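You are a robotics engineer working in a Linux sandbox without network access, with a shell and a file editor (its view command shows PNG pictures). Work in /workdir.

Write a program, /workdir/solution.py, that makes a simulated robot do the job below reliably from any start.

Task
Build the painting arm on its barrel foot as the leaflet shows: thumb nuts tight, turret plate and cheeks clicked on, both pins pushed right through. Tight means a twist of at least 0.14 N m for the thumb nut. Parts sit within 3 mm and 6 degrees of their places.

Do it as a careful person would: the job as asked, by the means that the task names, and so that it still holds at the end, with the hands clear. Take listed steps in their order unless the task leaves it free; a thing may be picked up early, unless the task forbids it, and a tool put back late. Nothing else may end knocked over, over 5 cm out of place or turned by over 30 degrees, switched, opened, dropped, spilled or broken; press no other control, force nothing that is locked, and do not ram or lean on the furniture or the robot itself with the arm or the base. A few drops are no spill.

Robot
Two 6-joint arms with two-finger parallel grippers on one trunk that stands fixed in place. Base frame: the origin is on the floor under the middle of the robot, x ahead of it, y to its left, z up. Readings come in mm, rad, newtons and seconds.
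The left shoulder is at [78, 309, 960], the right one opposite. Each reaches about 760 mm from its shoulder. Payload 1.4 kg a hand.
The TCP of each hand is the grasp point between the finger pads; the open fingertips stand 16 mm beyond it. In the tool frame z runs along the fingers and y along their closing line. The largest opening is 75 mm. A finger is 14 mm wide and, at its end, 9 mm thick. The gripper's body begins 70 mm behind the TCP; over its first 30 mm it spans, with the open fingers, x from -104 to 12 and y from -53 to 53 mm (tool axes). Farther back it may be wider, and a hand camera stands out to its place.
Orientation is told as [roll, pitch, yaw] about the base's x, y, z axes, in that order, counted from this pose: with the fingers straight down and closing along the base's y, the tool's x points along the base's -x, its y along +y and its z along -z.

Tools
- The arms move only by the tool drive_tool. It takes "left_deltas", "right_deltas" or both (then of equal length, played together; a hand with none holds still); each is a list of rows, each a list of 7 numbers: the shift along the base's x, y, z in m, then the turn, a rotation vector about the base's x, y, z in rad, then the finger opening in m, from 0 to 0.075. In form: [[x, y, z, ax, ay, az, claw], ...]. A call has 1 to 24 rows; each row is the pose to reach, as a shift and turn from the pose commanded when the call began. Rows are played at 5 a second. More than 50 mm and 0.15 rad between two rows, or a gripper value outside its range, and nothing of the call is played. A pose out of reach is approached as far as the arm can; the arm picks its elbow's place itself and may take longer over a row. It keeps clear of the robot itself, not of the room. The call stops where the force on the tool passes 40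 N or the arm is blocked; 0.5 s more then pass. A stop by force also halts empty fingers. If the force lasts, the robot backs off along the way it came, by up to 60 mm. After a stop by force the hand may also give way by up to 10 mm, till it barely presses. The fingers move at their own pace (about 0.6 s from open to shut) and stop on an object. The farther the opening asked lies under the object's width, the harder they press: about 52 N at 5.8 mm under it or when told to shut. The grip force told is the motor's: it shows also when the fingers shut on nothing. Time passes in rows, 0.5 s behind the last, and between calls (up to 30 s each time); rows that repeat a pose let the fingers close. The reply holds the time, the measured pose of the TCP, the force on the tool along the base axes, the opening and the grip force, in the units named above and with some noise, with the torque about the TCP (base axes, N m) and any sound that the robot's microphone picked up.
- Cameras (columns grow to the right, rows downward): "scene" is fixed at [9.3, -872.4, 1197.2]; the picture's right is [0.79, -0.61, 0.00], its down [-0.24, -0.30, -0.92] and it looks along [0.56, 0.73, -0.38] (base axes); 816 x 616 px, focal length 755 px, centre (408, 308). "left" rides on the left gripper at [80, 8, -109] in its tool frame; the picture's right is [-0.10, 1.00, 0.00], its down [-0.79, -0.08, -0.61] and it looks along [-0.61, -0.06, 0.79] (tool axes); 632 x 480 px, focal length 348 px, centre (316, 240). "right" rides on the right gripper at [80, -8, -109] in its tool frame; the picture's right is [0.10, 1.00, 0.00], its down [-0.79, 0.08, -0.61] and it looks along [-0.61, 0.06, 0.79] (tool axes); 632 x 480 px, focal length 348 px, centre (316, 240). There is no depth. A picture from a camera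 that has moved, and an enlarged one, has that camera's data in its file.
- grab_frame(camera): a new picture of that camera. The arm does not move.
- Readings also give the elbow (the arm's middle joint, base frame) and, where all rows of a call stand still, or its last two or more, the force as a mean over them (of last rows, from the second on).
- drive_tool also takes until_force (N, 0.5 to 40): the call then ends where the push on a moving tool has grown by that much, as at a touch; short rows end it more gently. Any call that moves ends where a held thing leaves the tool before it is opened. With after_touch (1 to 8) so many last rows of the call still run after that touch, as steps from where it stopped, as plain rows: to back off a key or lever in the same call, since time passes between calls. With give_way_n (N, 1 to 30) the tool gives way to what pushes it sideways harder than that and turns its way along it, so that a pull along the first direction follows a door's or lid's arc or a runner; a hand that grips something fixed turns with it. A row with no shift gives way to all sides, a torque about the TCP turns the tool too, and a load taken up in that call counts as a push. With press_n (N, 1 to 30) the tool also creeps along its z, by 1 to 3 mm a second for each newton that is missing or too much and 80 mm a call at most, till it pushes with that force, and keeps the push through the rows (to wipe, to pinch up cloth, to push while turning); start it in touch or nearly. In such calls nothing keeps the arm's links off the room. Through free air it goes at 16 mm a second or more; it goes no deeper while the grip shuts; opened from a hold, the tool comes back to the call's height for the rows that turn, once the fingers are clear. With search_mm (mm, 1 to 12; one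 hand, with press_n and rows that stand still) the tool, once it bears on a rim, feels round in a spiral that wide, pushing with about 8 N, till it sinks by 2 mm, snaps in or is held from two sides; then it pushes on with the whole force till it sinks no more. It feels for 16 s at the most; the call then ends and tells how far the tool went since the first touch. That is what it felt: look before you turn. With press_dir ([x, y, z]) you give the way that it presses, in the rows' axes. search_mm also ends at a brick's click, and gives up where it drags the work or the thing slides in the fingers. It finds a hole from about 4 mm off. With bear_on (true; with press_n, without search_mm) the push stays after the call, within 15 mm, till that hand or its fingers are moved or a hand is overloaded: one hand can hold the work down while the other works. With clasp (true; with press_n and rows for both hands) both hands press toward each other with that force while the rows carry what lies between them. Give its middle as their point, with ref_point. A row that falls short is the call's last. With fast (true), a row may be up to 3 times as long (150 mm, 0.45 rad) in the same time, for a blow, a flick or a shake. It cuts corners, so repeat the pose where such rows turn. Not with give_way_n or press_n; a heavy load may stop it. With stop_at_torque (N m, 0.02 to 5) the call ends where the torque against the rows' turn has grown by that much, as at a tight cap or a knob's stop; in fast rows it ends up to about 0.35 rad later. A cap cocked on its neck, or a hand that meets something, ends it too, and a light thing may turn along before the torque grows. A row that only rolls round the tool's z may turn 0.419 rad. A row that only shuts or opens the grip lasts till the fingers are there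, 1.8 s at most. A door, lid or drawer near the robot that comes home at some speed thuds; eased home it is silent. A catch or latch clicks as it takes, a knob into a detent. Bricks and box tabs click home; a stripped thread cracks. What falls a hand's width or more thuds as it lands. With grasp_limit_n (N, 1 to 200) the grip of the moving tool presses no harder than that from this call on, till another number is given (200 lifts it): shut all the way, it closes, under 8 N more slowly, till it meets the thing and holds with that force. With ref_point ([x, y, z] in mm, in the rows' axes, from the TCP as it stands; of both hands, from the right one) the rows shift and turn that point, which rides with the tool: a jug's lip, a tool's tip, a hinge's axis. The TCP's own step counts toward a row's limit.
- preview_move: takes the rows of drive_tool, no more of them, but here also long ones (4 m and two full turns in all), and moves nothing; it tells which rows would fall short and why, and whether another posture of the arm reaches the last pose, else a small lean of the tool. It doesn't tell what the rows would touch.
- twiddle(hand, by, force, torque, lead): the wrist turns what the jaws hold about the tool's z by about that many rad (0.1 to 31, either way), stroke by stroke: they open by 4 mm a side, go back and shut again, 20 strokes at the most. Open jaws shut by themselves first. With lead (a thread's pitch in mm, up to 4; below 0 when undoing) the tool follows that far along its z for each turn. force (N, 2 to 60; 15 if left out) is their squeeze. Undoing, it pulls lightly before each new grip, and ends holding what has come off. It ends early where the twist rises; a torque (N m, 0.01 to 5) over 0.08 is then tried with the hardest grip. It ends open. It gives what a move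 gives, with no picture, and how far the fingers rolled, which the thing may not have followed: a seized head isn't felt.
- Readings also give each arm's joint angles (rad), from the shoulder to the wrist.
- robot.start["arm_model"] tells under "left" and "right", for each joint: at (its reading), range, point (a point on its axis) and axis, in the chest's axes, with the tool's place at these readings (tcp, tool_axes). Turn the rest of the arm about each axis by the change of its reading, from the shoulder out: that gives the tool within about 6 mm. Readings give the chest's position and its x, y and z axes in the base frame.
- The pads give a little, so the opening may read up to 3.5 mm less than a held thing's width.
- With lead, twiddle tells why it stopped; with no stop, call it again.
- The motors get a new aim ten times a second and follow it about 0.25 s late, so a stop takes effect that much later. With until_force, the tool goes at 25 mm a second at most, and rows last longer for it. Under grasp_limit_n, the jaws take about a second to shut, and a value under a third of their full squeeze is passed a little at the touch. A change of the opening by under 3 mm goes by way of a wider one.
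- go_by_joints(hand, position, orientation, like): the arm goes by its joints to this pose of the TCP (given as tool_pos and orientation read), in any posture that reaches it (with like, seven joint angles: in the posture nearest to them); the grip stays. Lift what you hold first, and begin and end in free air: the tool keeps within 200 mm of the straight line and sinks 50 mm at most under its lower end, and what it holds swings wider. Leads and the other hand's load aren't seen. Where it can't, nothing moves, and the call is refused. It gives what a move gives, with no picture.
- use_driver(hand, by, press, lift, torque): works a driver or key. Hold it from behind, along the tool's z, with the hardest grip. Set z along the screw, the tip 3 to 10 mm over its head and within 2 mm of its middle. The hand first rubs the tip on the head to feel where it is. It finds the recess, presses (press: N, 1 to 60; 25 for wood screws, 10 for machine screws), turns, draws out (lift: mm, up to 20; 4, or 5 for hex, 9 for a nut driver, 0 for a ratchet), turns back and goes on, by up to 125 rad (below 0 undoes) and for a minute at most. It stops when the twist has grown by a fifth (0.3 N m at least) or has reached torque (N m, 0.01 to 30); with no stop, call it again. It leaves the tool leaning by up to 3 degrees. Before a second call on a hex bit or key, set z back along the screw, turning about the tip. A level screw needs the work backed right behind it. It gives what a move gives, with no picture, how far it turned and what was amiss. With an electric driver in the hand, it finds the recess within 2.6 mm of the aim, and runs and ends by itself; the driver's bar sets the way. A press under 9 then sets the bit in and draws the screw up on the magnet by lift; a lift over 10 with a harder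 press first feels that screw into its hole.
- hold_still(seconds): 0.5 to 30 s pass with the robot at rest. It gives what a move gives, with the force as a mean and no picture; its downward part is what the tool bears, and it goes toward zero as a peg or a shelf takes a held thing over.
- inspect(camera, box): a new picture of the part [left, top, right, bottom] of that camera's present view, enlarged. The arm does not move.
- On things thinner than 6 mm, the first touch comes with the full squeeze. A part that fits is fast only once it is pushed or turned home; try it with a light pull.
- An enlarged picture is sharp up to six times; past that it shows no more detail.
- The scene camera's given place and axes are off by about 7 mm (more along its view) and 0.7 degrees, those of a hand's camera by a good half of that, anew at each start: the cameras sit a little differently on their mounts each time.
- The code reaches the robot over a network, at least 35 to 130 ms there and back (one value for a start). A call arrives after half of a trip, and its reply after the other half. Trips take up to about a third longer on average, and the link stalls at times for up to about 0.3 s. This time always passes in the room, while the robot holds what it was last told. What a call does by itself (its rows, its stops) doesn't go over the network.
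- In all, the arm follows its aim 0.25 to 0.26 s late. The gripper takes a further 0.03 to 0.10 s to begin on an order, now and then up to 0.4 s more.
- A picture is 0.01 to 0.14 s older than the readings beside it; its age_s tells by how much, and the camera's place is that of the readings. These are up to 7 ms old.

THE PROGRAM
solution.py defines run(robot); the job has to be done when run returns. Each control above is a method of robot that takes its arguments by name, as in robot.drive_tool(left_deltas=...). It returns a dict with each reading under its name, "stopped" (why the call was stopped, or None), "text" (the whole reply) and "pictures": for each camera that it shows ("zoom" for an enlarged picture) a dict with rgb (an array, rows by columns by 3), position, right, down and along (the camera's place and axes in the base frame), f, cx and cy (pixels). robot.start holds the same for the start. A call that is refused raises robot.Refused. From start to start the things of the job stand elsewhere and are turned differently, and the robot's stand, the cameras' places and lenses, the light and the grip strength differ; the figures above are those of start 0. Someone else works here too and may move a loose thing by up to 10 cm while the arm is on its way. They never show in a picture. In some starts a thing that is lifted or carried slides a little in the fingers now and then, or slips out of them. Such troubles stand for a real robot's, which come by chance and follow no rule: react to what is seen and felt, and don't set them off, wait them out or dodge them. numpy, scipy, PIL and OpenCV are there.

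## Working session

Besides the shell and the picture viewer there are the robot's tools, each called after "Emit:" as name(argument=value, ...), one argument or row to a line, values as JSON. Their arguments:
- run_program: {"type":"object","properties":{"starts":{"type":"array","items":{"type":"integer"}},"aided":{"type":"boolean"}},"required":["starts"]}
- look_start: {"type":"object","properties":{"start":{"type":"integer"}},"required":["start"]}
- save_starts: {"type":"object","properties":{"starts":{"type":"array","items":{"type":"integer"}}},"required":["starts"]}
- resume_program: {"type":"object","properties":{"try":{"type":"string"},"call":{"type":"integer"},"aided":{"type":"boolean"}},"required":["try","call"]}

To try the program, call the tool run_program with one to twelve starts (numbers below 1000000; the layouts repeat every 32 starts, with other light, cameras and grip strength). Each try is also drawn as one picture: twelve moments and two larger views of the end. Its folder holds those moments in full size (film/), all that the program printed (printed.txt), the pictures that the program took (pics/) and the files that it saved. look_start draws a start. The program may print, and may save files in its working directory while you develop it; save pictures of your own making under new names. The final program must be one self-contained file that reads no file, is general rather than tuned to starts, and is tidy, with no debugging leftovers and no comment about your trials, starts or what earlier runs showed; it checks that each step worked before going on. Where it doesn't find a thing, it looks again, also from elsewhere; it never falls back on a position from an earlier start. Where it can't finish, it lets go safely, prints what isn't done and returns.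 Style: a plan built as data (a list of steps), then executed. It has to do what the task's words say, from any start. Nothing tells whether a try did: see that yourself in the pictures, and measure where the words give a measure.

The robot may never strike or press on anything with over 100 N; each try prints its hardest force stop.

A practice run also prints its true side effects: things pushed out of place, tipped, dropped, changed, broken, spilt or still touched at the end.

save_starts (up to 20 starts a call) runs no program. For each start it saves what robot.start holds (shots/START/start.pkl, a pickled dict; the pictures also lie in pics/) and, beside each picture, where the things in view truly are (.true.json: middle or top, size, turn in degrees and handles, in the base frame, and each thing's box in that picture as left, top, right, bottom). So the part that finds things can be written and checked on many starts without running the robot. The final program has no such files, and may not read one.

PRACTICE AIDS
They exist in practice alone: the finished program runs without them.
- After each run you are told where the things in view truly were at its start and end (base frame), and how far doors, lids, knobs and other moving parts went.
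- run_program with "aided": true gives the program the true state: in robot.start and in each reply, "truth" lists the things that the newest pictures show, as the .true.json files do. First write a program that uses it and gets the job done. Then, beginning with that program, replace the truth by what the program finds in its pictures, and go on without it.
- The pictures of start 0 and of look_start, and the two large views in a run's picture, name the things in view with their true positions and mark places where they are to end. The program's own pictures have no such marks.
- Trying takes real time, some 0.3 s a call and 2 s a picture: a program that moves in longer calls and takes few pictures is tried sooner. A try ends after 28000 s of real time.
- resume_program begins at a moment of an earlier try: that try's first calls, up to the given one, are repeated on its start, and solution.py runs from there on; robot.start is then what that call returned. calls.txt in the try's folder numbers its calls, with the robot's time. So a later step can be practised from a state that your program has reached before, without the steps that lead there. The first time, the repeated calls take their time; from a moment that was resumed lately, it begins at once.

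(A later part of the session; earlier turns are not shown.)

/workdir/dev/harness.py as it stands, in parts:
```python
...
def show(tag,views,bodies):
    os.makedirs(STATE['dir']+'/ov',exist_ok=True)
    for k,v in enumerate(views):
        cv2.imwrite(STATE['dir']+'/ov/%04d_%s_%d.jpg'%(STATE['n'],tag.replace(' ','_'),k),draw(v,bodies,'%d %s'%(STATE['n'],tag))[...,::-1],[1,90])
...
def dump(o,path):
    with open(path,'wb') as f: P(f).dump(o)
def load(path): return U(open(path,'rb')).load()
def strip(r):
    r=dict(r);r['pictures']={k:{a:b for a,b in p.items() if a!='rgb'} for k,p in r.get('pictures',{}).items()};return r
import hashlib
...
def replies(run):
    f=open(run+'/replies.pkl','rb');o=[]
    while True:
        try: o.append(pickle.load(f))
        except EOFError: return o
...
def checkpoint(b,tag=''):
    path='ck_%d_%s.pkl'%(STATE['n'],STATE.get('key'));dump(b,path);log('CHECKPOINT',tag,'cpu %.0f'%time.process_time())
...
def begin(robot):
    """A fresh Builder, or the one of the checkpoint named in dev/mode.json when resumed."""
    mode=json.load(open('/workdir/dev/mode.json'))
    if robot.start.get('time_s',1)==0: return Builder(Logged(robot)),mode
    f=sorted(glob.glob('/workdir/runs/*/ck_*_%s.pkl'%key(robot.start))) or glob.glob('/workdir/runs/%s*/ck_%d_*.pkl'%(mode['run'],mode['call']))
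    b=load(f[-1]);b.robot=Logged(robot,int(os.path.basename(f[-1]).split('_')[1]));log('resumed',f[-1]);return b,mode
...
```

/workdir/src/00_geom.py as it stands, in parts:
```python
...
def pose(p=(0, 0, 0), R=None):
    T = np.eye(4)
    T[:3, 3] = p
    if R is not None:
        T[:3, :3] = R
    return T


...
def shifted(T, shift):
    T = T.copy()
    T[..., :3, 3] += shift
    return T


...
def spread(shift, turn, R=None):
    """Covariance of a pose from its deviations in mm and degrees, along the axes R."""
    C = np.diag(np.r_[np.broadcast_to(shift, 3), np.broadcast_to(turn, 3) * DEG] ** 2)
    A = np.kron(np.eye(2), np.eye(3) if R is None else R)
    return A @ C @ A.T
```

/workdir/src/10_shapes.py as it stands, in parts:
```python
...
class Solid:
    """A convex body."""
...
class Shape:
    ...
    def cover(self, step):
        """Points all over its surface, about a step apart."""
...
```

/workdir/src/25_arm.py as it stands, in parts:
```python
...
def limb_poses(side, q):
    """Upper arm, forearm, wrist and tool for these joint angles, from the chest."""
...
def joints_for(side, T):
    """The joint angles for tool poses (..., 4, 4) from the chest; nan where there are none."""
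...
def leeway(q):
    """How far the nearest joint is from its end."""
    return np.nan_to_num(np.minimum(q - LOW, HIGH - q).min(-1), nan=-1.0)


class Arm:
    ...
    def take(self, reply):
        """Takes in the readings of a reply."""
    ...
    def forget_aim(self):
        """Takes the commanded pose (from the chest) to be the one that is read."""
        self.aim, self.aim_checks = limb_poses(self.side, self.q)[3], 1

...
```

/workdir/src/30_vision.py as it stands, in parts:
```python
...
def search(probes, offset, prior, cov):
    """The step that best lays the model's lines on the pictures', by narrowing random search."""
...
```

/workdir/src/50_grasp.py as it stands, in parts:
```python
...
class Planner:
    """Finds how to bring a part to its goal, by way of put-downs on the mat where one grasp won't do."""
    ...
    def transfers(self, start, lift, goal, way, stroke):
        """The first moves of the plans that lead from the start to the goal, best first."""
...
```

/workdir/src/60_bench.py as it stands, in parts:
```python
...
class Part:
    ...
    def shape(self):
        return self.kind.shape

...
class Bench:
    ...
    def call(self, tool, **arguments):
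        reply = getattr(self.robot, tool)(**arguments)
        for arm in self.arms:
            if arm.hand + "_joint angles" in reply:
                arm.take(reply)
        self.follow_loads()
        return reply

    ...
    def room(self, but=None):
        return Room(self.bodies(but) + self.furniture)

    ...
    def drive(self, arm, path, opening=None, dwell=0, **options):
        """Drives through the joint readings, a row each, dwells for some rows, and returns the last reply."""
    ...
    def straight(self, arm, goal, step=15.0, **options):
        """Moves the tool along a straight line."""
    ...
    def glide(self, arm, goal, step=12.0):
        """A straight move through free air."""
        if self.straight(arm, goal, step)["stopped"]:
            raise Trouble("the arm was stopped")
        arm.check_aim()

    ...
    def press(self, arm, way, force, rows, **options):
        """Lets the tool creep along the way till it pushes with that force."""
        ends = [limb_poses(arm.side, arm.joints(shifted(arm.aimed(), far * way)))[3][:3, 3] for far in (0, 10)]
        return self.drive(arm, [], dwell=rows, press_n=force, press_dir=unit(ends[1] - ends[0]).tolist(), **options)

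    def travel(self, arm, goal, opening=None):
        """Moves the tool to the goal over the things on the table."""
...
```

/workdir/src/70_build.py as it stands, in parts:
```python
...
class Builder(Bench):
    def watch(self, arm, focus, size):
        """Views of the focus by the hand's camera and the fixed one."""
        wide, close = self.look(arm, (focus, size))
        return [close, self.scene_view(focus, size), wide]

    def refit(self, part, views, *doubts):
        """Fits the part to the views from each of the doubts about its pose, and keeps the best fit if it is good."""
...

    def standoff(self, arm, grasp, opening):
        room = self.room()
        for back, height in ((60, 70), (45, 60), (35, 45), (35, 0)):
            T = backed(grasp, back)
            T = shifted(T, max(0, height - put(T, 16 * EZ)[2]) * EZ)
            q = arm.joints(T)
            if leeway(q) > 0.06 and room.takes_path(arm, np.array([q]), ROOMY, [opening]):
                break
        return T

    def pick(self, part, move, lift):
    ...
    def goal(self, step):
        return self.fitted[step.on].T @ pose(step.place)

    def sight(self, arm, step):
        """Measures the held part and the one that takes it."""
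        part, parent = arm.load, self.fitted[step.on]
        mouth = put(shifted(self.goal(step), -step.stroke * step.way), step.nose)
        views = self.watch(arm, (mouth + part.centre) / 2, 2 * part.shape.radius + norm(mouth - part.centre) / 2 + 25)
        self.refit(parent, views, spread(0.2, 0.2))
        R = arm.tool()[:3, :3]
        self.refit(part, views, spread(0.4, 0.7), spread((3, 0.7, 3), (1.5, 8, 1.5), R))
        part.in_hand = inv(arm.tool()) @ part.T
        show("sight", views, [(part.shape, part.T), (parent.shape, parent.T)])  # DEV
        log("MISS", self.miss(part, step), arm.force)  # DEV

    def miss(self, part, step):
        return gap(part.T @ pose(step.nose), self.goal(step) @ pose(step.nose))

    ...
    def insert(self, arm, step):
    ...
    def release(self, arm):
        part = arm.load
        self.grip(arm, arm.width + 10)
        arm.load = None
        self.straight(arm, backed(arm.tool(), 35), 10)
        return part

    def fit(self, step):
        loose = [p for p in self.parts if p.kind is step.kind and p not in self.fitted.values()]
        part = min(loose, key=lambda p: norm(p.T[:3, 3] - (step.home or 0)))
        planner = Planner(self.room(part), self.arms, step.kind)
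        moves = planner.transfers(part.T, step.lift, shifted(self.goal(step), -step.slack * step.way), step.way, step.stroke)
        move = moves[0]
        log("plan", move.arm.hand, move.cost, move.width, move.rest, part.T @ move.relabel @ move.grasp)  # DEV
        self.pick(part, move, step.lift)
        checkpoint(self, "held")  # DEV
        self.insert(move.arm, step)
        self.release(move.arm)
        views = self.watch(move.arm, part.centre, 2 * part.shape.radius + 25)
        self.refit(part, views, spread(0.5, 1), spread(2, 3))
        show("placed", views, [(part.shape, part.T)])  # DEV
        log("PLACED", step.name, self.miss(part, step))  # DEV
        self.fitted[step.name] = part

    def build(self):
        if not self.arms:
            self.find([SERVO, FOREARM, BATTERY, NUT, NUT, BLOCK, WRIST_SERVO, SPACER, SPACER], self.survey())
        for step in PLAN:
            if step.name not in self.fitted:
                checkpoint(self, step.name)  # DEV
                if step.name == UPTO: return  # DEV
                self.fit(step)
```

```bash
cd /workdir; python - <<'E'
p='src/70_build.py';s=open(p).read()
a=s.index("    def fit(self, step):");b=s.index("    def build(")
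s=s[:a]+'''    def put_down(self, arm, rest):
        part = arm.load
        self.travel(arm, shifted(rest, 15 * EZ) @ inv(part.in_hand))
        self.refit_held(arm, self.watch(arm, part.centre, 2 * part.shape.radius + 25))
        self.glide(arm, shifted(rest, 6 * EZ) @ inv(part.in_hand))
        self.straight(arm, shifted(rest, -2.5 * EZ) @ inv(part.in_hand), 3, until_force=5)
        log("put down", gap(part.T, rest), arm.force)  # DEV
        self.release(arm)
        part.T = rest

    def fit(self, step):
        loose = [p for p in self.parts if p.kind is step.kind and p not in self.fitted.values()]
        part = min(loose, key=lambda p: norm(p.T[:3, 3] - (step.home or 0)))
        for _ in range(4):
            planner = Planner(self.room(part), self.arms, step.kind)
            moves = planner.transfers(part.T, step.lift, shifted(self.goal(step), -step.slack * step.way), step.way, step.stroke)
            move = moves[0]
            log("plan", move.arm.hand, move.cost, move.width, move.rest, part.T @ move.relabel @ move.grasp)  # DEV
            self.pick(part, move, step.lift)
            checkpoint(self, "held")  # DEV
            if move.rest is None:
                break
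            self.put_down(move.arm, move.rest)
        self.insert(move.arm, step)
        self.release(move.arm)
        views = self.watch(move.arm, part.centre, 2 * part.shape.radius + 25)
        self.refit(part, views, spread(0.5, 1), spread(2, 3))
        show("placed", views, [(part.shape, part.T)])  # DEV
        log("PLACED", step.name, self.miss(part, step))  # DEV
        self.fitted[step.name] = part

'''+s[b:]
s=s.replace('''        R = arm.tool()[:3, :3]
        self.refit(part, views, spread(0.4, 0.7), spread((3, 0.7, 3), (1.5, 8, 1.5), R))
        part.in_hand = inv(arm.tool()) @ part.T
''','''        self.refit_held(arm, views)
''')
s=s.replace('''    def standoff(''','''    def refit_held(self, arm, views):
        tool = arm.tool()
        self.refit(arm.load, views, spread(0.4, 0.7), spread((3, 0.7, 3), (1.5, 8, 1.5), tool[:3, :3]))
        arm.load.in_hand = inv(tool) @ arm.load.T

    def standoff(''')
open(p,'w').write(s)
E
```

```text
(no output)
```

Emit:
run_program(
  starts=[1,11],
)

```text
start 1: the program ran to its end; ended at 343 s after 310 calls; force stops 0; side effects: pa nut0 is still touched; picture: runs/016_start1/film.png
truly, at the start (base frame, mm): base servo middle [286.0, 227.0, 782.0], turned 26.0 degrees; battery middle [339.0, 6.0, 776.0], turned 22.0 degrees; spacer middle [612.0, 184.0, 746.0], turned 121.0 degrees; spacer middle [258.0, 64.0, 746.0], turned -40.0 degrees; bridge plate middle [425.0, 170.0, 762.0], turned -90.0 degrees; bearing ring middle [430.0, 250.0, 763.0], turned -90.0 degrees; upper link middle [540.0, -275.0, 809.0], turned -90.0 degrees; forearm middle [609.0, -69.0, 754.0], turned 154.0 degrees; shoulder pin middle [346.0, -85.0, 767.0], turned -90.0 degrees; elbow pin middle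 [340.0, -145.0, 767.0], turned -90.0 degrees; wrist block middle [618.0, 105.0, 751.0], turned -133.0 degrees; wrist servo middle [381.0, -183.0, 767.0], turned -42.0 degrees; pink wrist brush middle [380.0, -265.0, 799.0], turned -90.0 degrees; thumb nut middle [365.0, 250.0, 758.0], turned 142.0 degrees; thumb nut middle [426.0, 427.0, 746.0], turned 127.0 degrees; turret plate middle [530.0, 232.0, 765.0], turned -90.0 degrees
truly, at the end (base frame, mm): base servo middle [460.0, 55.0, 800.0], turned -90.0 degrees; battery middle [460.0, 11.0, 788.0], turned -90.0 degrees; spacer middle [418.0, 45.0, 804.0], turned 122.0 degrees; spacer middle [502.0, 44.0, 804.0], turned 83.0 degrees; bridge plate middle [460.0, 45.0, 812.0], turned -90.0 degrees; bearing ring middle [430.0, 250.0, 763.0], turned -90.0 degrees; upper link middle [540.0, -275.0, 809.0], turned -90.0 degrees; forearm middle [610.0, -69.0, 754.0], turned 154.0 degrees; shoulder pin middle [346.0, -85.0, 767.0], turned -90.0 degrees; elbow pin middle [340.0, -145.0, 767.0], turned -90.0 degrees; wrist block middle [618.0, 105.0, 751.0], turned -133.0 degrees; wrist servo middle [381.0, -183.0, 767.0], turned -42.0 degrees; pink wrist brush middle [380.0, -265.0, 799.0], turned -90.0 degrees; thumb nut middle [502.0, 45.0, 827.0], turned 141.0 degrees; thumb nut middle [426.0, 427.0, 746.0], turned 127.0 degrees; turret plate middle [530.0, 231.0, 765.0], turned -90.0 degrees
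r/src/70_build.py", line 147, in fit
    self.insert(move.arm, step)
    ~~~~~~~~~~~^^^^^^^^^^^^^^^^
  File "/workdir/src/70_build.py", line 108, in insert
    raise Trouble("todo")
lib.Trouble: todo

start 11: the program ran to its end; ended at 362 s after 337 calls; force stops 0; side effects: pa nut0 is still touched; picture: runs/016_start11/film.png
truly, at the start (base frame, mm): base servo middle [208.0, -290.0, 770.0], turned -90.0 degrees; battery middle [258.0, -109.0, 776.0], turned -62.0 degrees; spacer middle [320.0, -35.0, 758.0], turned -104.0 degrees; spacer middle [580.0, 158.0, 746.0], turned 7.0 degrees; bridge plate middle [375.0, 20.0, 762.0], turned -90.0 degrees; bearing ring middle [380.0, 100.0, 763.0], turned -90.0 degrees; upper link middle [490.0, -425.0, 809.0], turned -90.0 degrees; forearm middle [485.0, -333.0, 771.0], turned -138.0 degrees; shoulder pin middle [296.0, -235.0, 767.0], turned -90.0 degrees; elbow pin middle [290.0, -295.0, 767.0], turned -90.0 degrees; wrist block middle [579.0, -219.0, 751.0], turned 30.0 degrees; wrist servo middle [293.0, -430.0, 767.0], turned 10.0 degrees; pink wrist brush middle [330.0, -415.0, 799.0], turned -90.0 degrees; thumb nut middle [357.0, 153.0, 758.0], turned -70.0 degrees; thumb nut middle [350.0, 206.0, 758.0], turned 61.0 degrees; turret plate middle [480.0, 82.0, 765.0], turned -90.0 degrees
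truly, at the end (base frame, mm): base servo middle [208.0, -290.0, 770.0], turned -90.0 degrees; battery middle [410.0, -138.0, 788.0], turned -90.0 degrees; spacer middle [452.0, -105.0, 804.0], turned -109.0 degrees; spacer middle [368.0, -105.0, 804.0], turned -37.0 degrees; bridge plate middle [410.0, -105.0, 812.0], turned -90.0 degrees; bearing ring middle [380.0, 100.0, 763.0], turned -90.0 degrees; upper link middle [490.0, -425.0, 809.0], turned -90.0 degrees; forearm middle [485.0, -333.0, 771.0], turned -138.0 degrees; shoulder pin middle [296.0, -235.0, 767.0], turned -90.0 degrees; elbow pin middle [290.0, -295.0, 767.0], turned -90.0 degrees; wrist block middle [579.0, -219.0, 751.0], turned 30.0 degrees; wrist servo middle [293.0, -430.0, 767.0], turned 10.0 degrees; pink wrist brush middle [330.0, -415.0, 799.0], turned -90.0 degrees; thumb nut middle [452.0, -105.0, 827.0], turned -67.0 degrees; thumb nut middle [350.0, 206.0, 758.0], turned 61.0 degrees; turret plate middle [480.0, 81.0, 765.0], turned -90.0 degrees
r/src/70_build.py", line 147, in fit
    self.insert(move.arm, step)
    ~~~~~~~~~~~^^^^^^^^^^^^^^^^
  File "/workdir/src/70_build.py", line 108, in insert
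    raise Trouble("todo")
lib.Trouble: todo
```

```bash
cd /workdir; grep -v -e ' look ' -e ' find ' -e flips runs/016_start1/log.txt | cut -c1-230 | sed -n '1,200p' | grep -v refit; echo; grep -v -e ' look ' -e ' find ' -e flips runs/016_start11/log.txt | cut -c1-230 | sed -n '/CHECKPOINT base servo/,/CHECKPOINT far spacer/p'
```

```text
68 CHECKPOINT battery cpu 47
68 plan right 0.92 17 None [-120.2 -40.6 50.9|-144.6 97.0 12.1]
78 at grasp [-1.5 -1.0 -1.4|0.1 0.2 -0.1] [-0.4 -0.4 1.5]
79 closed 17 15.70 [-1.3 -1.3 -0.7|-0.1 0.2 -0.1] [-0.3 -0.8 0.4]
84 lifted 15.60 [-1.5 -0.2 -0.8|-0.5 0.5 0.5]
84 CHECKPOINT held cpu 49
91 MISS [3.6 -1.5 -47.0|-0.3 0.7 -0.4] [0.7 0.5 0.1]
97 MISS [0.9 0.1 -38.6|0.2 0.2 -0.2] [0.1 0.5 0.2]
97 CHECKPOINT lined up cpu 51
98 pushed [-0.4 0.3 -3.3|0.2 0.2 0.1] [-0.1 0.9 0.4]
101 MISS [-0.6 -0.2 -3.8|0.1 0.7 -0.1] [-0.1 0.9 0.4]
106 PLACED battery [0.2 -0.1 -0.1|-0.2 0.3 0.1]
106 CHECKPOINT base servo cpu 53
106 plan left 1.16 20 None [-175.8 181.1 46.6|-40.2 175.3 -0.6]
115 at grasp [-0.4 1.3 0.1|0.3 0.0 0.3] [0.5 0.5 0.6]
116 closed 20 18.70 [0.0 1.2 0.1|0.1 -0.0 0.1] [0.4 0.3 1.7]
121 lifted 18.70 [-0.8 0.1 0.5|-0.0 -0.7 -0.3]
121 CHECKPOINT held cpu 55
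129 MISS [0.9 -0.0 -36.7|0.4 -0.8 0.4] [-0.0 0.1 -0.9]
135 MISS [0.6 -0.6 -29.5|0.1 -0.5 0.3] [2.7 -1.9 -0.6]
135 CHECKPOINT lined up cpu 58
136 pushed [0.7 0.5 -0.5|0.0 -0.2 0.4] [0.7 0.5 1.9]
141 MISS [0.3 0.1 -0.6|-0.8 0.1 0.0] [1.5 -0.4 2.7]
148 PLACED base servo [0.4 0.4 -0.3|0.1 -0.2 0.2]
148 CHECKPOINT far spacer cpu 60
148 plan left 2.47 15 None [-202.0 19.3 7.2|-69.2 -166.0 -0.3]
158 at grasp [0.2 0.4 -1.8|0.1 0.0 0.2] [0.3 0.1 1.7]
159 closed 15 13.90 [-0.0 0.2 -1.8|0.1 0.0 0.1] [0.2 0.1 3.1]
164 lifted 13.90 [0.6 -0.1 1.4|-0.7 0.5 0.1]
164 CHECKPOINT held cpu 62
171 MISS [2.3 1.3 -44.3|-0.6 0.8 0.5] [-1.7 1.5 0.7]
175 MISS [0.2 0.5 -34.8|-0.6 0.4 0.2] [-4.5 1.8 -0.3]
175 CHECKPOINT lined up cpu 64
176   > drive_tool {'until_force': 7.0} STOP stopped in row 8 (left hand): the force on the tool changed by as much as was asked; the commanded pose now lies on the row's line, as far along as the tool got 
176 pushed [0.7 1.8 -17.3|0.4 0.0 -0.0] [-0.9 1.0 0.7]
181 MISS [0.3 0.4 -16.7|0.4 0.1 -0.3] [-1.5 0.8 -0.3]
182 searched [0.6 0.7 2.0|1.2 0.2 -1.1] [-0.2 0.8 7.7]
187 MISS [-0.4 0.3 -0.4|-0.8 0.8 -1.1] [2.6 0.5 10.1]
194 PLACED far spacer [-0.3 0.3 -0.3|-1.5 0.4 -2.4]
194 CHECKPOINT near spacer cpu 66
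194 plan left 2.49 15 None [147.0 139.1 9.0|-0.5 159.7 -0.0]
204 at grasp [0.3 -1.3 -0.7|-0.5 0.5 -0.1] [-4.3 1.0 1.6]
205 closed 15 13.60 [-1.2 -1.5 -0.3|0.1 0.6 0.1] [-4.8 0.7 0.5]
210 lifted 13.60 [-0.5 -0.1 -0.4|-0.6 2.7 0.2]
210 CHECKPOINT held cpu 68
218 MISS [-0.8 -0.8 -43.3|-0.5 0.5 0.4] [-0.0 -0.0 0.7]
222 MISS [-1.0 -0.2 -34.2|0.6 1.3 -0.1] [-0.5 0.1 0.9]
228 MISS [-1.5 -0.1 -32.8|-0.0 0.5 -0.4] [-0.1 0.2 0.1]
232 MISS [-0.5 0.4 -32.5|0.3 0.3 0.1] [1.1 -1.2 -0.1]
232 CHECKPOINT lined up cpu 71
233 pushed [0.4 -0.2 -0.2|0.2 0.2 0.1] [0.2 -0.1 3.1]
238 MISS [0.2 -0.4 -0.3|-0.0 0.3 0.2] [-0.3 -0.1 2.8]
243 PLACED near spacer [0.1 -0.4 0.0|0.2 0.9 4.3]
243 CHECKPOINT bridge plate cpu 72
243 plan left 0.58 40 None [-13.9 125.0 21.3|0.0 170.0 0.0]
251 at grasp [0.8 0.1 -0.1|-0.2 -0.1 -0.0] [-3.4 0.4 1.0]
252 closed 40 38.60 [0.4 0.1 -0.9|-0.2 0.0 -0.1] [-0.8 0.1 0.8]
257 lifted 38.60 [-0.8 0.2 0.6|0.4 -0.4 0.2]
257 CHECKPOINT held cpu 76
263 MISS [0.9 -1.5 -30.4|-0.1 -0.9 0.3] [2.2 -1.1 0.4]
269 MISS [0.5 -0.1 -24.5|0.1 -0.1 0.1] [-2.7 1.6 -0.8]
269 CHECKPOINT lined up cpu 79
270 pushed [0.6 0.1 -0.0|0.1 -0.1 0.2] [-3.7 1.6 0.0]
275 MISS [0.6 -0.1 -0.1|0.1 -0.1 0.2] [-1.5 1.2 0.5]
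280 PLACED bridge plate [0.6 -0.1 -0.1|-0.0 0.0 0.1]
280 CHECKPOINT far thumb nut cpu 80
280 plan left 1.34 19.50 None [-99.3 206.2 22.4|20.9 158.7 -3.6]
289 at grasp [1.7 -0.8 -0.0|0.2 -0.2 0.2] [-1.3 0.9 0.2]
290 closed 19.50 18.20 [-0.6 0.4 -0.7|0.3 0.1 0.0] [-1.2 0.6 0.7]
295 lifted 18.20 [-1.0 0.2 -0.0|0.1 -0.2 0.1]
295 CHECKPOINT held cpu 83
300 MISS [0.6 1.8 -26.7|0.3 -0.6 0.3] [-1.2 0.3 0.4]
306 MISS [-0.1 0.5 -18.6|0.2 -0.2 -0.1] [0.7 0.1 0.4]
306 CHECKPOINT lined up cpu 84
307   > drive_tool {'until_force': 7.0} STOP stopped in row 5 (left hand): the force on the tool changed by as much as was asked; the commanded pose now lies on the row's line, as far along as the tool got 
307 pushed [0.5 -0.2 -5.3|0.2 -0.1 -0.2] [-1.3 0.4 -0.2]
310 MISS [0.3 -0.1 -6.1|-0.3 -1.0 -0.3] [-1.3 0.4 -0.2]
310 CHECKPOINT on stud cpu 85
310 Traceback (most recent call last):
  File "solution.py", line 10, in run
    b.build()
    ~~~~~~~^^
  File "/workdir/src/70_build.py", line 162, in build
    self.fit(step)
    ~~~~~~~~^^^^^^
  File "/workdir/src/70_build.py", line 147, in fit
    self.insert(move.arm, step)
    ~~~~~~~~~~~^^^^^^^^^^^^^^^^
  File "/workdir/src/70_build.py", line 108, in insert
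    raise Trouble("todo")
lib.Trouble: todo

310 END cpu 85.22

106 CHECKPOINT base servo cpu 55
106 plan right 1.38 20 None [-201.9 -182.8 34.0|126.6 -127.9 0.1]
113 refit SERVO ((0.39 [0.1 0.0 0.1|-0.0 -0.0 0.3]) (0.39 [0.1 0.0 0.1|-0.0 -0.0 0.3])) 305.92 (0.08 0.12)
115 at grasp [0.4 -0.1 -26.5|-0.0 -0.3 0.3] [-0.8 1.2 0.6]
116 closed 20 12.70 [0.3 0.2 -26.6|0.1 -0.3 0.3] [0.1 0.5 0.5]
120 refit SERVO ((0.47 [0.4 0.4 -0.4|0.2 -0.2 0.1])) 251.42 (0.21 0.18)
121 lifted 12.70 [-0.5 -0.2 27.0|0.2 -0.3 -0.1]
121 CHECKPOINT held cpu 57
128 refit BARREL ((0.61 [0.0 0.1 0.0|-0.1 0.1 -0.0])) 454.08 (0.05 0.06)
128 refit SERVO ((0.12 [0.6 -0.9 0.1|-1.9 -1.5 -0.1]) (0.15 [0.5 -4.4 3.4|-7.2 -1.5 0.1])) 117.89 (0.19 0.49)
128 MISS [-0.2 1.3 -62.1|-0.2 0.1 0.2] [0.5 0.2 0.9]
134 refit BARREL ((0.61 [0.0 0.1 -0.0|-0.0 -0.0 0.0])) 455.68 (0.05 0.06)
134 refit SERVO ((0.16 [1.0 -1.4 -0.0|-2.1 -1.5 -0.0]) (0.15 [1.1 2.3 2.0|-1.3 -1.8 -0.4])) 123.44 (0.16 0.38)
134 MISS [-0.2 -0.1 -50.2|-0.1 0.0 0.1] [0.2 -0.2 0.3]
134 CHECKPOINT lined up cpu 60
135 pushed [0.1 0.0 -14.1|-0.1 0.1 0.1] [0.0 -1.1 1.0]
140 refit BARREL ((0.57 [0.0 -0.0 -0.0|-0.0 -0.0 0.0])) 429.81 (0.05 0.05)
140 refit SERVO ((0.15 [0.4 -0.6 0.4|-0.2 -0.7 0.6]) (0.14 [0.2 1.5 -0.3|2.9 -0.3 0.7])) 111.90 (0.12 0.34)
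140 MISS [0.2 -0.4 -14.2|-0.1 0.1 0.1] [-0.1 -0.6 0.8]
141 searched [-1.0 0.5 28.5|-0.4 1.0 0.2] [0.1 0.6 7.2]
146 refit BARREL ((0.54 [0.0 -0.0 -0.1|-0.0 -0.0 -0.0])) 396.40 (0.04 0.07)
146 refit SERVO ((0.06 [-0.0 0.0 -0.1|-0.1 0.2 0.0]) (0.14 [0.1 -1.6 2.8|-5.6 2.3 1.2])) 16.89 (2.18 4.35)
146 MISS [-1.1 -1.0 27.7|-0.6 1.0 -0.0] [1.4 1.7 7.5]
153 refit SERVO ((0.17 [0.1 0.1 -0.3|-0.4 -1.1 0.1]) (0.21 [0.1 0.6 -0.3|-0.5 -1.2 2.0])) 25.95 (1.15 2.04)
153 PLACED base servo [-4.6 -0.9 27.8|0.0 2.7 -1.9]
153 CHECKPOINT far spacer cpu 63
```

```bash
cd /workdir; cat > dev/txt.py <<'E'
from harness import *
R={x[0]:x for x in replies(glob.glob('/workdir/runs/'+sys.argv[1]+'*')[0])}
for n in map(int,sys.argv[2:]):
    _,name,k,r=R[n];print(n,name,{a:(np.array(b)[-1].round(4) if 'deltas' in a else b) for a,b in k.items()},[len(b) for a,b in k.items() if 'deltas' in a]);print('   ',r['text'].replace('\n',' | ')[:1200] if os.environ.get('FULL') else {a:b for a,b in r.items() if a not in('text','pictures') and 'chest' not in a and 'elbow' not in a and (a.split('_')[0] not in SIDES or a.split('_')[0]+'_deltas' in k or k.get('hand')==a.split('_')[0])})
E
FULL=1 python dev/txt.py 016_start11 114 115 141; python dev/txt.py 016_start11 110 111 112; FULL=1 python dev/txt.py 016_start1/ 182
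```

```text
114 drive_tool {'right_deltas': array([ 0.  , -0.  , -0.01,  0.  , -0.  ,  0.01,  0.04])} [3]
    time_s: 152.7 | left_tool_pos: [349.3, 439.1, 1176.6] | left_orientation: [0.0, -0.798, 0.447] | left_force: [0.1, 0.1, 0.6] | left_mean force: [0.0, 0.02, -0.32] | left_wrist_torque: [0.02, -0.05, 0.0] | left_width: 75.1 | left_finger_force: 0.1 | left_joint angles: [-0.449, -0.148, 0.0, 1.3, 1.194, 1.569, -0.002] | left_elbow: [44.7, 290.3, 1221.0] | right_tool_pos: [208.8, -288.2, 811.3] | right_orientation: [0.035, 0.009, 1.592] | right_force: [-0.8, -0.1, 0.6] | right_mean force: [-0.05, 0.52, 0.88] | right_wrist_torque: [0.01, 0.0, -0.01] | right_width: 39.8 | right_finger_force: 0.1 | right_joint angles: [0.358, -0.15, 0.0, 2.702, 0.627, 1.567, -1.234] | right_elbow: [40.6, -305.8, 1220.7] | right joints allow a turn about the tool's z of: [1.222, 0.0] | chest position: [0.0, 0.1, 960.2] | chest axes: [[1.0, 0.0, 0.0], [0.0, 1.0, 0.0], [0.0, 0.0, 1.0]]
115 drive_tool {'right_deltas': array([-0.  ,  0.  , -0.02, -0.  , -0.  ,  0.  ,  0.04]), 'until_force': 15} [5]
    time_s: 153.5 | left_tool_pos: [349.3, 439.1, 1176.6] | left_orientation: [0.0, -0.798, 0.447] | left_force: [0.8, 0.1, 0.2] | left_wrist_torque: [-0.01, -0.05, 0.01] | left_width: 75.1 | left_finger_force: 0.2 | left_joint angles: [-0.449, -0.148, 0.0, 1.3, 1.194, 1.569, -0.002] | left_elbow: [44.7, 290.3, 1221.0] | right_tool_pos: [208.8, -288.2, 811.2] | right_orientation: [0.035, 0.009, 1.592] | right_force: [-0.8, 1.2, 0.6] | right_wrist_torque: [-0.02, 0.0, -0.03] | right_width: 39.8 | right_finger_force: 0.1 | right_joint angles: [0.358, -0.15, 0.0, 2.702, 0.627, 1.567, -1.234] | right_elbow: [40.6, -305.8, 1220.7] | right hand out of reach, approached as far as the arm can: row 1 (row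 1: the arm would meet the robot's body; short by 5.0 mm and 0.0 rad) | right joints allow a turn about the tool's z of: [1.222, 0.0] | chest position: [0.0, 0.1, 960.2] | chest axes: [[1.0, 0.0, 0.0], [0.0, 1.0, 0.0], [0.0, 0.0, 1.0]]
141 drive_tool {'right_deltas': array([0.  , 0.  , 0.  , 0.  , 0.  , 0.  , 0.01]), 'press_n': 7.0, 'press_dir': [-0.0027584131227912207, 0.005607740622414872, -0.9999804720104066], 'search_mm': 3} [10]
    time_s: 194.1 | left_tool_pos: [349.1, 439.0, 1176.4] | left_orientation: [0.0, -0.796, 0.447] | left_force: [0.8, -0.9, 0.5] | left_mean force: [-0.08, 0.03, -0.08] | left_wrist_torque: [-0.04, 0.0, -0.03] | left_width: 75.1 | left_finger_force: 0.0 | left_joint angles: [-0.449, -0.148, 0.0, 1.3, 1.194, 1.569, -0.002] | left_elbow: [44.7, 290.3, 1221.0] | right_tool_pos: [411.6, -94.8, 813.7] | right_orientation: [0.012, 0.007, 1.599] | right_force: [1.0, 0.9, 6.6] | right_mean force: [0.14, 0.62, 7.21] | right_wrist_torque: [0.0, 0.12, -0.01] | right_width: 12.6 | right_finger_force: 0.0 | right_joint angles: [0.618, 0.756, 0.0, 1.457, 0.942, 1.571, -0.981] | right_elbow: [224.2, -182.6, 1150.7] | right joints allow a turn about the tool's z of: [3.142, -1.047] | the right tool went since the first touch: [-0.2, -0.3, 0.2] | chest position: [-0.1, 0.1, 960.2] | chest axes: [[1.0, 0.0, 0.0001], [0.0, 1.0, 0.0], [-0.0001, 0.0, 1.0]]
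110 hold_still {'seconds': 0.5} []
    {'stopped': None, 'time_s': 150.7}
111 grab_frame {'camera': 'right'} []
    {'stopped': None, 'taken': ''}
112 inspect {'camera': 'right', 'box': [183.24273027921987, 83.5905219975404, 432.5452208143425, 272.9341856951019]} []
    {'stopped': None, '2.53 times; it has an f, cx and cy of its own': ''}Traceback (most recent call last):
  File "/workdir/dev/txt.py", line 2, in <module>
    R={x[0]:x for x in replies(glob.glob('/workdir/runs/'+sys.argv[1]+'*')[0])}
                       ~~~~~~~^^^^^^^^^^^^^^^^^^^^^^^^^^^^^^^^^^^^^^^^^^^^^^^^
  File "/workdir/dev/harness.py", line 57, in replies
    f=open(run+'/replies.pkl','rb');o=[]
NotADirectoryError: [Errno 20] Not a directory: '/workdir/runs/016_start1/log.txt/replies.pkl'
```

View /workdir/runs/016_start11/film.png

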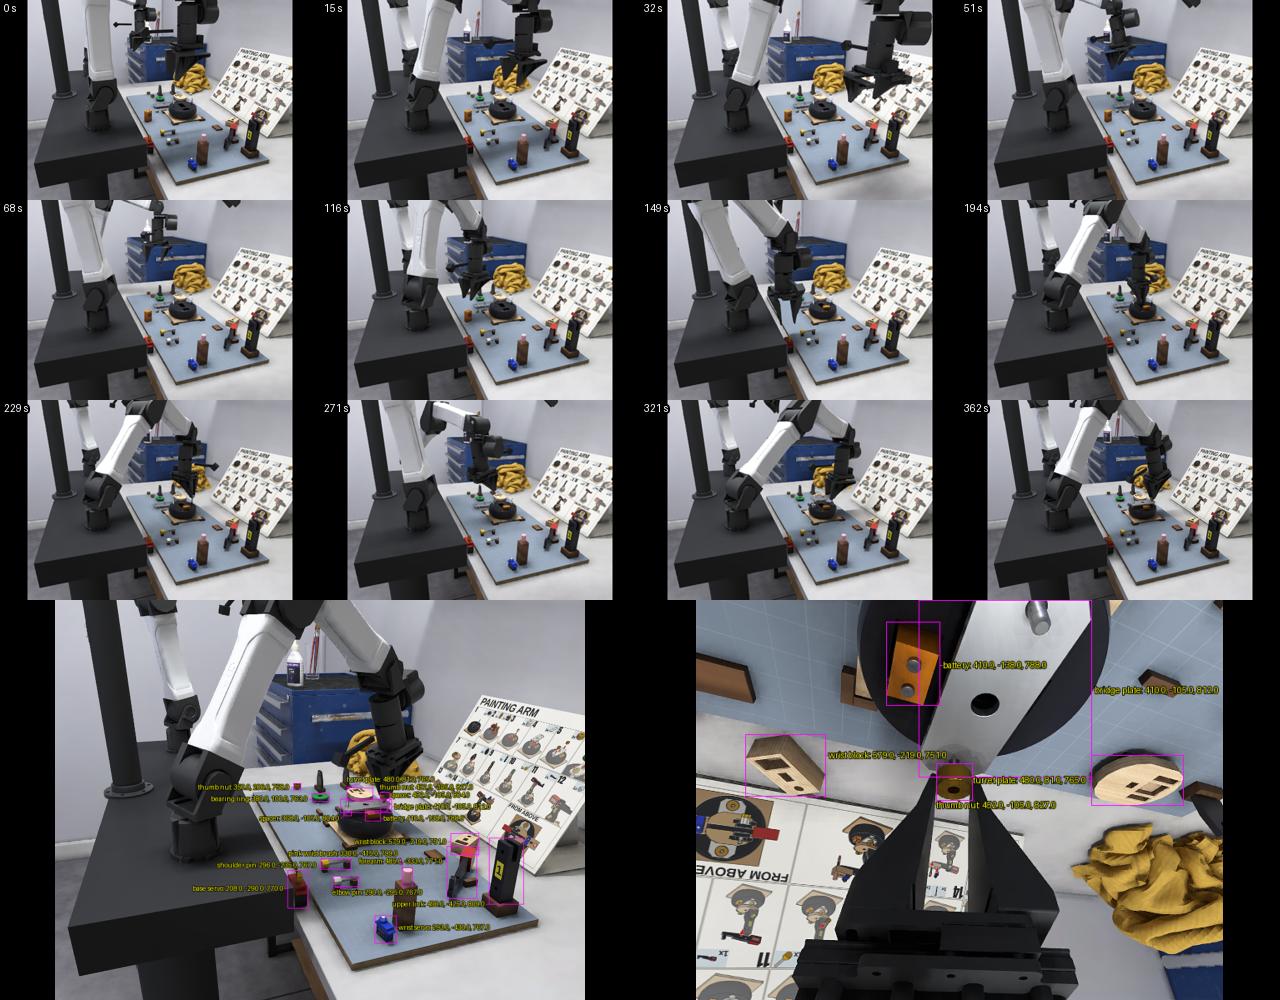

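```bash
cd /workdir; sed -i "s#glob.glob('/workdir/runs/'+sys.argv\[1\]+'\*')\[0\]#sorted(glob.glob('/workdir/runs/'+sys.argv[1]+'*'))[0]#" dev/txt.py; grep -e CHECKPOINT -e plan runs/016_start11/log.txt | tail -5; cat > dev/s_nut.py <<'E'
step=PLAN[5];arm=next(a for a in b.arms if a.load);part=arm.load
log('tool',arm.tool(),b.miss(part,step))
b.press(arm,step.way,3,6)
b.sight(arm,step)
for k in range(5):
    r=b.call('twiddle',hand=arm.hand,by=6.28,force=20,torque=0.2,lead=1.0)
    arm.forget_aim();arm.opening=arm.width
    log('tw',arm.tool(),arm.width,arm.force,arm.torque*100,r['time_s'],{k:v for k,v in r.items() if k.split('_')[0] not in SIDES and k not in('text','pictures') and 'chest' not in k})
    arm.load=None
    views=b.watch(arm,part.centre,50);b.refit(part,views,spread((.5,.5,2),1));show('nut',views,[(part.shape,part.T)])
    log('nut',b.miss(part,step))
E
echo '{"script":"s_nut.py"}' > dev/mode.json
```

```text
295 CHECKPOINT far thumb nut cpu 84
295 plan right 1.38 19.50 None [-57.3 257.2 22.6|-19.8 159.3 2.5]
307 CHECKPOINT held cpu 86
331 CHECKPOINT lined up cpu 89
337 CHECKPOINT on stud cpu 90
```

Emit:
resume_program(
  try="016_start11",
  call=337,
)

```text
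start 11: the program crashed; ended at 358 s after 0 calls; force stops 0; side effects: none; picture: runs/017_start11/film.png
truly, at the start (base frame, mm): base servo middle [208.0, -290.0, 770.0], turned -90.0 degrees; battery middle [258.0, -109.0, 776.0], turned -62.0 degrees; spacer middle [320.0, -35.0, 758.0], turned -104.0 degrees; spacer middle [580.0, 158.0, 746.0], turned 7.0 degrees; bridge plate middle [375.0, 20.0, 762.0], turned -90.0 degrees; bearing ring middle [380.0, 100.0, 763.0], turned -90.0 degrees; upper link middle [490.0, -425.0, 809.0], turned -90.0 degrees; forearm middle [485.0, -333.0, 771.0], turned -138.0 degrees; shoulder pin middle [296.0, -235.0, 767.0], turned -90.0 degrees; elbow pin middle [290.0, -295.0, 767.0], turned -90.0 degrees; wrist block middle [579.0, -219.0, 751.0], turned 30.0 degrees; wrist servo middle [293.0, -430.0, 767.0], turned 10.0 degrees; pink wrist brush middle [330.0, -415.0, 799.0], turned -90.0 degrees; thumb nut middle [357.0, 153.0, 758.0], turned -70.0 degrees; thumb nut middle [350.0, 206.0, 758.0], turned 61.0 degrees; turret plate middle [480.0, 82.0, 765.0], turned -90.0 degrees
truly, at the end (base frame, mm): base servo middle [208.0, -290.0, 770.0], turned -90.0 degrees; battery middle [410.0, -138.0, 788.0], turned -90.0 degrees; spacer middle [613.0, -203.0, 747.0], turned 83.0 degrees; spacer middle [368.0, -105.0, 804.0], turned -39.0 degrees; bridge plate middle [375.0, 20.0, 762.0], turned -90.0 degrees; bearing ring middle [380.0, 100.0, 763.0], turned -90.0 degrees; upper link middle [490.0, -425.0, 809.0], turned -90.0 degrees; forearm middle [485.0, -333.0, 771.0], turned -138.0 degrees; shoulder pin middle [296.0, -235.0, 767.0], turned -90.0 degrees; elbow pin middle [290.0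, -295.0, 767.0], turned -90.0 degrees; wrist block middle [579.0, -219.0, 751.0], turned 29.0 degrees; wrist servo middle [293.0, -430.0, 767.0], turned 10.0 degrees; pink wrist brush middle [330.0, -415.0, 799.0], turned -90.0 degrees; thumb nut middle [357.0, 153.0, 758.0], turned -70.0 degrees; thumb nut middle [350.0, 206.0, 758.0], turned 61.0 degrees; turret plate middle [480.0, 81.0, 765.0], turned -90.0 degrees
Traceback (most recent call last):
  File "solution.py", line 5, in run
    b,mode=begin(robot)
           ~~~~~^^^^^^^
  File "/workdir/dev/harness.py", line 85, in begin
    f=sorted(glob.glob('/workdir/runs/*/ck_*_%s.pkl'%key(robot.start))) or glob.glob('/workdir/runs/%s*/ck_%d_*.pkl'%(mode['run'],mode['call']))
                                                                                                                      ~~~~^^^^^^^
KeyError: 'run'
```

```bash
cd /workdir; ls runs/017_start11; paste <(cut -c1-50 runs/016_start11/calls.txt) <(cut -c1-50 runs/017_start11/calls.txt) | awk 'NR<6 || NR%25==0'; grep -n STOP runs/016_start11/log.txt | cut -c1-120
```

```text
calls.txt
film
film.png
pics
printed.txt
solution.py
1 5.4 s drive_tool	1 5.4 s drive_tool
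2 6.4 s drive_tool	2 6.3 s drive_tool
3 8.8 s drive_tool	3 8.8 s drive_tool
4 9.8 s drive_tool	4 9.8 s drive_tool
5 9.8 s grab_frame	5 9.8 s grab_frame
25 27.6 s grab_frame	25 27.5 s grab_frame
50 57.0 s grab_frame	50 56.8 s grab_frame
75 118.5 s grab_frame	75 117.9 s grab_frame
100 139.3 s inspect	100 138.8 s inspect
125 164.2 s hold_still	125 163.3 s hold_still
150 200.0 s hold_still	150 199.0 s hold_still
175 221.2 s grab_frame	175 220.2 s grab_frame
200 235.3 s inspect	200 233.3 s inspect
225 263.6 s hold_still	225 261.4 s hold_still
250 284.6 s drive_tool	250 281.1 s drive_tool
275 316.6 s inspect	275 312.9 s inspect
300 335.6 s inspect	300 331.6 s inspect
325 354.9 s inspect	325 350.9 s inspect
213:332   > drive_tool {'until_force': 7.0} STOP stopped in row 5 (right hand): the force on the tool changed by as much
```

```bash
cd /workdir; cat > dev/s_body.py <<'E'
st=b.robot.start;chest=pose(st['chest position']);arm=Arm('right',chest,None);arm.take(st);arm.forget_aim();b.arms=[arm]
out=[];rng=np.random.default_rng(1)
def goto(T):
    W=chest@T;e=Rotation.from_matrix(W[:3,:3]@DOWN).as_euler('xyz')
    r=b.call('go_by_joints',hand='right',position=W[:3,3].tolist(),orientation=e.tolist());arm.aim=T
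    log('gbj',r['time_s'],gap(T,limb_poses(1,arm.q)[3]),gap(W,arm.read),arm.opening,arm.width)
H=pose((330,-250,0),DOWN)
goto(H)
for k in range(8):
    b.drive(arm,[joints_for(1,shifted(H,rng.normal(0,15,3)))],dwell=2);b.drive(arm,[joints_for(1,H)],dwell=2);log('back',gap(H,limb_poses(1,arm.q)[3]))
    b.drive(arm,[joints_for(1,shifted(H,rng.normal(0,8,3)))],dwell=2);goto(H)
while len(out)<500:
    R=rz(rng.uniform(-60,80)*DEG)@ry(-rng.uniform(-25,65)*DEG)@rz(rng.uniform(-115,115)*DEG)@DOWN
    y=rng.uniform(-500,150);z=rng.uniform(-215,-130)
    Ts=[pose((400,y,z+60),R)]+[pose((400-10*k,y,z),R) for k in range(23)]
    q=joints_for(1,np.array(Ts))
    if leeway(q[:8]).min()<0.05: continue
    rows=[[*(m[:3]/1000).tolist(),*m[3:].tolist(),0.04] for m in (gap(H,T) for T in Ts)]
    try: r=b.robot.robot.preview_move(right_deltas=rows)
    except Exception as e: log('ref',e);continue
    out.append((Ts,r['text']))
    if len(out)<3: log({k:v for k,v in r.items() if k!='text'})
pickle.dump(out,open('body.pkl','wb'))
E
echo '{"script":"s_body.py"}' > dev/mode.json
```

```text
(no output)
```

Emit:
run_program(
  starts=[11],
)

```text
start 11: the program ran to its end; ended at 64 s after 533 calls; force stops 0; side effects: none; picture: runs/018_start11/film.png
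truly, at the start (base frame, mm): base servo middle [208.0, -290.0, 770.0], turned -90.0 degrees; battery middle [258.0, -109.0, 776.0], turned -62.0 degrees; spacer middle [320.0, -35.0, 758.0], turned -104.0 degrees; spacer middle [580.0, 158.0, 746.0], turned 7.0 degrees; bridge plate middle [375.0, 20.0, 762.0], turned -90.0 degrees; bearing ring middle [380.0, 100.0, 763.0], turned -90.0 degrees; upper link middle [490.0, -425.0, 809.0], turned -90.0 degrees; forearm middle [485.0, -333.0, 771.0], turned -138.0 degrees; shoulder pin middle [296.0, -235.0, 767.0], turned -90.0 degrees; elbow pin middle [290.0, -295.0, 767.0], turned -90.0 degrees; wrist block middle [579.0, -219.0, 751.0], turned 30.0 degrees; wrist servo middle [293.0, -430.0, 767.0], turned 10.0 degrees; pink wrist brush middle [330.0, -415.0, 799.0], turned -90.0 degrees; thumb nut middle [357.0, 153.0, 758.0], turned -70.0 degrees; thumb nut middle [350.0, 206.0, 758.0], turned 61.0 degrees; turret plate middle [480.0, 82.0, 765.0], turned -90.0 degrees
truly, at the end (base frame, mm): base servo middle [208.0, -290.0, 770.0], turned -90.0 degrees; battery middle [258.0, -109.0, 776.0], turned -62.0 degrees; spacer middle [320.0, -35.0, 758.0], turned -104.0 degrees; spacer middle [580.0, 158.0, 746.0], turned 7.0 degrees; bridge plate middle [375.0, 20.0, 762.0], turned -90.0 degrees; bearing ring middle [380.0, 100.0, 763.0], turned -90.0 degrees; upper link middle [490.0, -425.0, 809.0], turned -90.0 degrees; forearm middle [485.0, -333.0, 771.0], turned -138.0 degrees; shoulder pin middle [296.0, -235.0, 767.0], turned -90.0 degrees; elbow pin middle [290.0, -295.0, 767.0], turned -90.0 degrees; wrist block middle [579.0, -219.0, 751.0], turned 30.0 degrees; wrist servo middle [293.0,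 -430.0, 767.0], turned 10.0 degrees; pink wrist brush middle [330.0, -415.0, 799.0], turned -90.0 degrees; thumb nut middle [357.0, 153.0, 758.0], turned -70.0 degrees; thumb nut middle [350.0, 206.0, 758.0], turned 61.0 degrees; turret plate middle [480.0, 82.0, 765.0], turned -90.0 degrees
```

```bash
cd /workdir; cut -c1-700 runs/018_start11/log.txt | head -30
```

```text
1 gbj 0.90 [-0.5 0.3 0.5|0.2 0.3 -0.0] [-0.8 0.2 0.3|0.1 0.4 0.1] 75.00 74.80
3 back [-0.5 2.6 -0.8|0.2 0.1 -0.1]
5 gbj 5.10 [-0.7 1.0 1.1|0.2 -0.1 -0.1] [-1.0 0.7 0.5|0.2 -0.0 -0.1] 75.00 74.80
7 back [-1.7 0.8 0.7|0.2 0.2 -0.2]
9 gbj 9.40 [-0.5 1.5 0.5|0.2 0.2 -0.0] [-0.5 1.3 0.0|0.2 0.2 -0.0] 75.00 74.80
11 back [0.3 1.7 -0.7|0.3 -0.2 0.0]
13 gbj 13.60 [1.3 1.9 -0.6|0.2 -0.2 0.0] [1.2 1.4 -0.8|0.2 -0.2 0.0] 75.00 74.80
15 back [-0.1 0.9 -0.1|0.2 -0.1 0.1]
17 gbj 17.80 [-0.0 1.7 1.7|0.2 -0.1 -0.1] [0.1 1.2 1.4|0.2 -0.1 -0.1] 75.00 74.80
19 back [1.9 2.1 -1.7|0.3 -0.3 0.3]
21 gbj 22.00 [-0.4 1.6 0.5|0.2 -0.2 0.0] [-0.5 1.2 0.3|0.2 -0.1 0.0] 75.00 74.80
23 back [0.5 0.2 -1.9|0.2 0.1 0.3]
25 gbj 26.30 [-0.0 1.6 0.4|0.2 0.2 -0.0] [0.3 1.1 -0.1|0.1 0.2 -0.0] 75.00 74.80
27 back [-1.1 0.6 -0.2|0.2 0.0 0.3]
29 gbj 30.50 [-0.1 0.8 -0.1|0.2 -0.1 0.3] [0.0 0.3 -0.2|0.2 -0.1 0.2] 75.00 74.80
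31 back [-1.0 1.6 0.6|0.2 -0.2 0.3]
33 gbj 34.80 [-0.1 0.9 -0.6|0.2 -0.1 0.1] [0.1 0.9 -0.5|0.2 -0.1 0.1] 75.00 74.80
33 {'stopped': None, 'every row is in reach': '', 'pictures': {}}
33 {'stopped': None, 'right hand would fall short': "row 14, 15, 16, 17, 18, 19, 20, 21, 22, 23, 24 (row 14: the arm would meet the robot's body; short by 12.0 mm and 0.0 rad; no clear posture reaches the last pose from here; it does with the tool turned by [-0.419, 0.314, 0.07] rad about the base axes)", 'pictures': {}}
33 END cpu 5.46
```

```bash
cd /workdir; cat > dev/t_body.py <<'E'
from harness import *
import re,collections
out=pickle.load(open('runs/018_start11/body.pkl','rb'));D=[];why=collections.Counter()
for Ts,t in out:
    m=re.search(r'\(row (\d+): ([^;]*); short by ([\d.]+) mm and ([\d.]+)',t)
    if not m: D.append((Ts[-1],0));continue
    k=int(m[1])-1;why[m[2]]+=1
    if k>1: D.append((Ts[k-1],0))
    if 'body' in m[2] and k>1: D.append((Ts[k],1))
print(why,len(D))
pickle.dump(D,open('dev/body_D.pkl','wb'))
plat=Solid(box(-62,152,-500,500,-140,-66))
def dist(P): return norm(np.maximum(np.maximum(vec(-62,-500,-140)-P,P-vec(152,500,-66)),0),axis=1).min()
rows=[]
for T,hit in D:
    if hit:
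        L=limb_poses(1,joints_for(1,T))
        rows.append([dist(put(T,PALM.cover(8))),dist(put(T,LENS.cover(8))),min(dist(put(F,FINGER_ROOT.cover(6)*(1,s,1))) for s in(1,-1) for F in [T@pose((0,s*20,0))]),dist(put(L[2],LIMBS[2].cover(10))),dist(put(L[1],LIMBS[1].cover(15))),dist(put(T,[(0,0,0)]))])
rows=np.array(rows);w=rows.argmin(1)
for k,n in enumerate('palm lens finger wrist fore tcp'.split()):
    if (w==k).any(): print(n,(w==k).sum(),np.percentile(rows[w==k,k],[0,10,25,50,75,90,100]))
E
python dev/t_body.py
```

```text
Counter({"the arm would meet the robot's body": 425, 'joint 6 at its end (1 is at the shoulder)': 19, 'joint 3 at its end (1 is at the shoulder)': 11, 'joint 3, 4 at its end (1 is at the shoulder)': 1, 'joint 3, 6 at its end (1 is at the shoulder)': 1}) 925
palm 181 [ 0.    0.    0.    3.08 11.54 16.92 27.44]
lens 198 [ 0.    0.    0.    0.    0.    5.17 32.69]
finger 7 [11.55 11.73 12.22 13.33 19.59 24.4  24.59]
wrist 37 [ 0.    0.    0.    0.    4.53 12.25 20.08]
fore 2 [0. 0. 0. 0. 0. 0. 0.]
```

```bash
cd /workdir; cat > dev/t_body2.py <<'E'
from harness import *
from scipy.optimize import least_squares
D=pickle.load(open('dev/body_D.pkl','rb'));T=np.array([d[0] for d in D]);hit=np.array([d[1] for d in D])
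L=np.array([limb_poses(1,joints_for(1,t)) for t in T]);ok=np.isfinite(L).all((1,2,3));L=L[ok];hit=hit[ok]
frames=[3,3,3,3,3,3,3,2,2,1]
S0=np.array([(-40,30,-70,40),(-40,-30,-70,40),(-44,0,-130,45),(-80,0,-70,35),(85,0,-120,25),(-10,0,-10,25),(-44,0,-180,40),(20,0,0,40),(0,0,74,45),(245,0,60,50)],float)
def dist(p):
    S=p[2:].reshape(-1,4);o=[]
    for f,s in zip(frames,S):
        P=L[:,f,:3,:3]@s[:3]+L[:,f,:3,3];d=np.maximum(vec(-62,-500,p[0])-P,P-vec(152,500,p[1]));o.append(norm(d.clip(0),axis=1)+np.minimum(d.max(1),0)-s[3])
    return np.array(o)
p0=np.r_[-140,-66,S0.ravel()]
def res(p):
    d=dist(p).min(0);return np.r_[np.where(hit,(d+.5).clip(0),(.5-d).clip(0)),(p-p0)*0.03]
best=None
for k in range(6):
    r=least_squares(res,p0+np.random.default_rng(k).normal(0,8,len(p0))*(k>0),loss='soft_l1',f_scale=3,max_nfev=150)
    if best is None or r.cost<best.cost: best=r
p=best.x;print(best.cost,p[:2]);d=dist(p);print(np.c_[frames,p[2:].reshape(-1,4).round(),np.bincount(d.argmin(0)[hit>0],minlength=len(frames))])
d=d.min(0);print('hit',np.percentile(d[hit>0],[50,80,90,95,99,100]),'free',np.percentile(d[hit==0],[0,1,5,10,20]))
E
python dev/t_body2.py
```

```text
2542.0388589222457 [-161.14  -95.02]
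[[   3.    3.   54.  -50.   20.  115.]
 [   3.   -9.  -89.  -46.   -0.   46.]
 [   3.  -42.   25. -130.   33.   19.]
 [   3.  -74.   17.  -60.   56.   56.]
 [   3.   91.  -12. -129.   16.  143.]
 [   3.   79.  -28.  -31.  -23.   25.]
 [   3.    4.  -23. -198.    1.    4.]
 [   2.  -11.    1.    5.   32.    8.]
 [   2.   40.   -7.   62.   82.    9.]
 [   1.  235.  -10.   63.   51.    0.]]
hit [-3.57  0.55  3.26  5.48 17.52 27.02] free [-41.9  -23.79  -8.63  -3.49   0.2 ]
```

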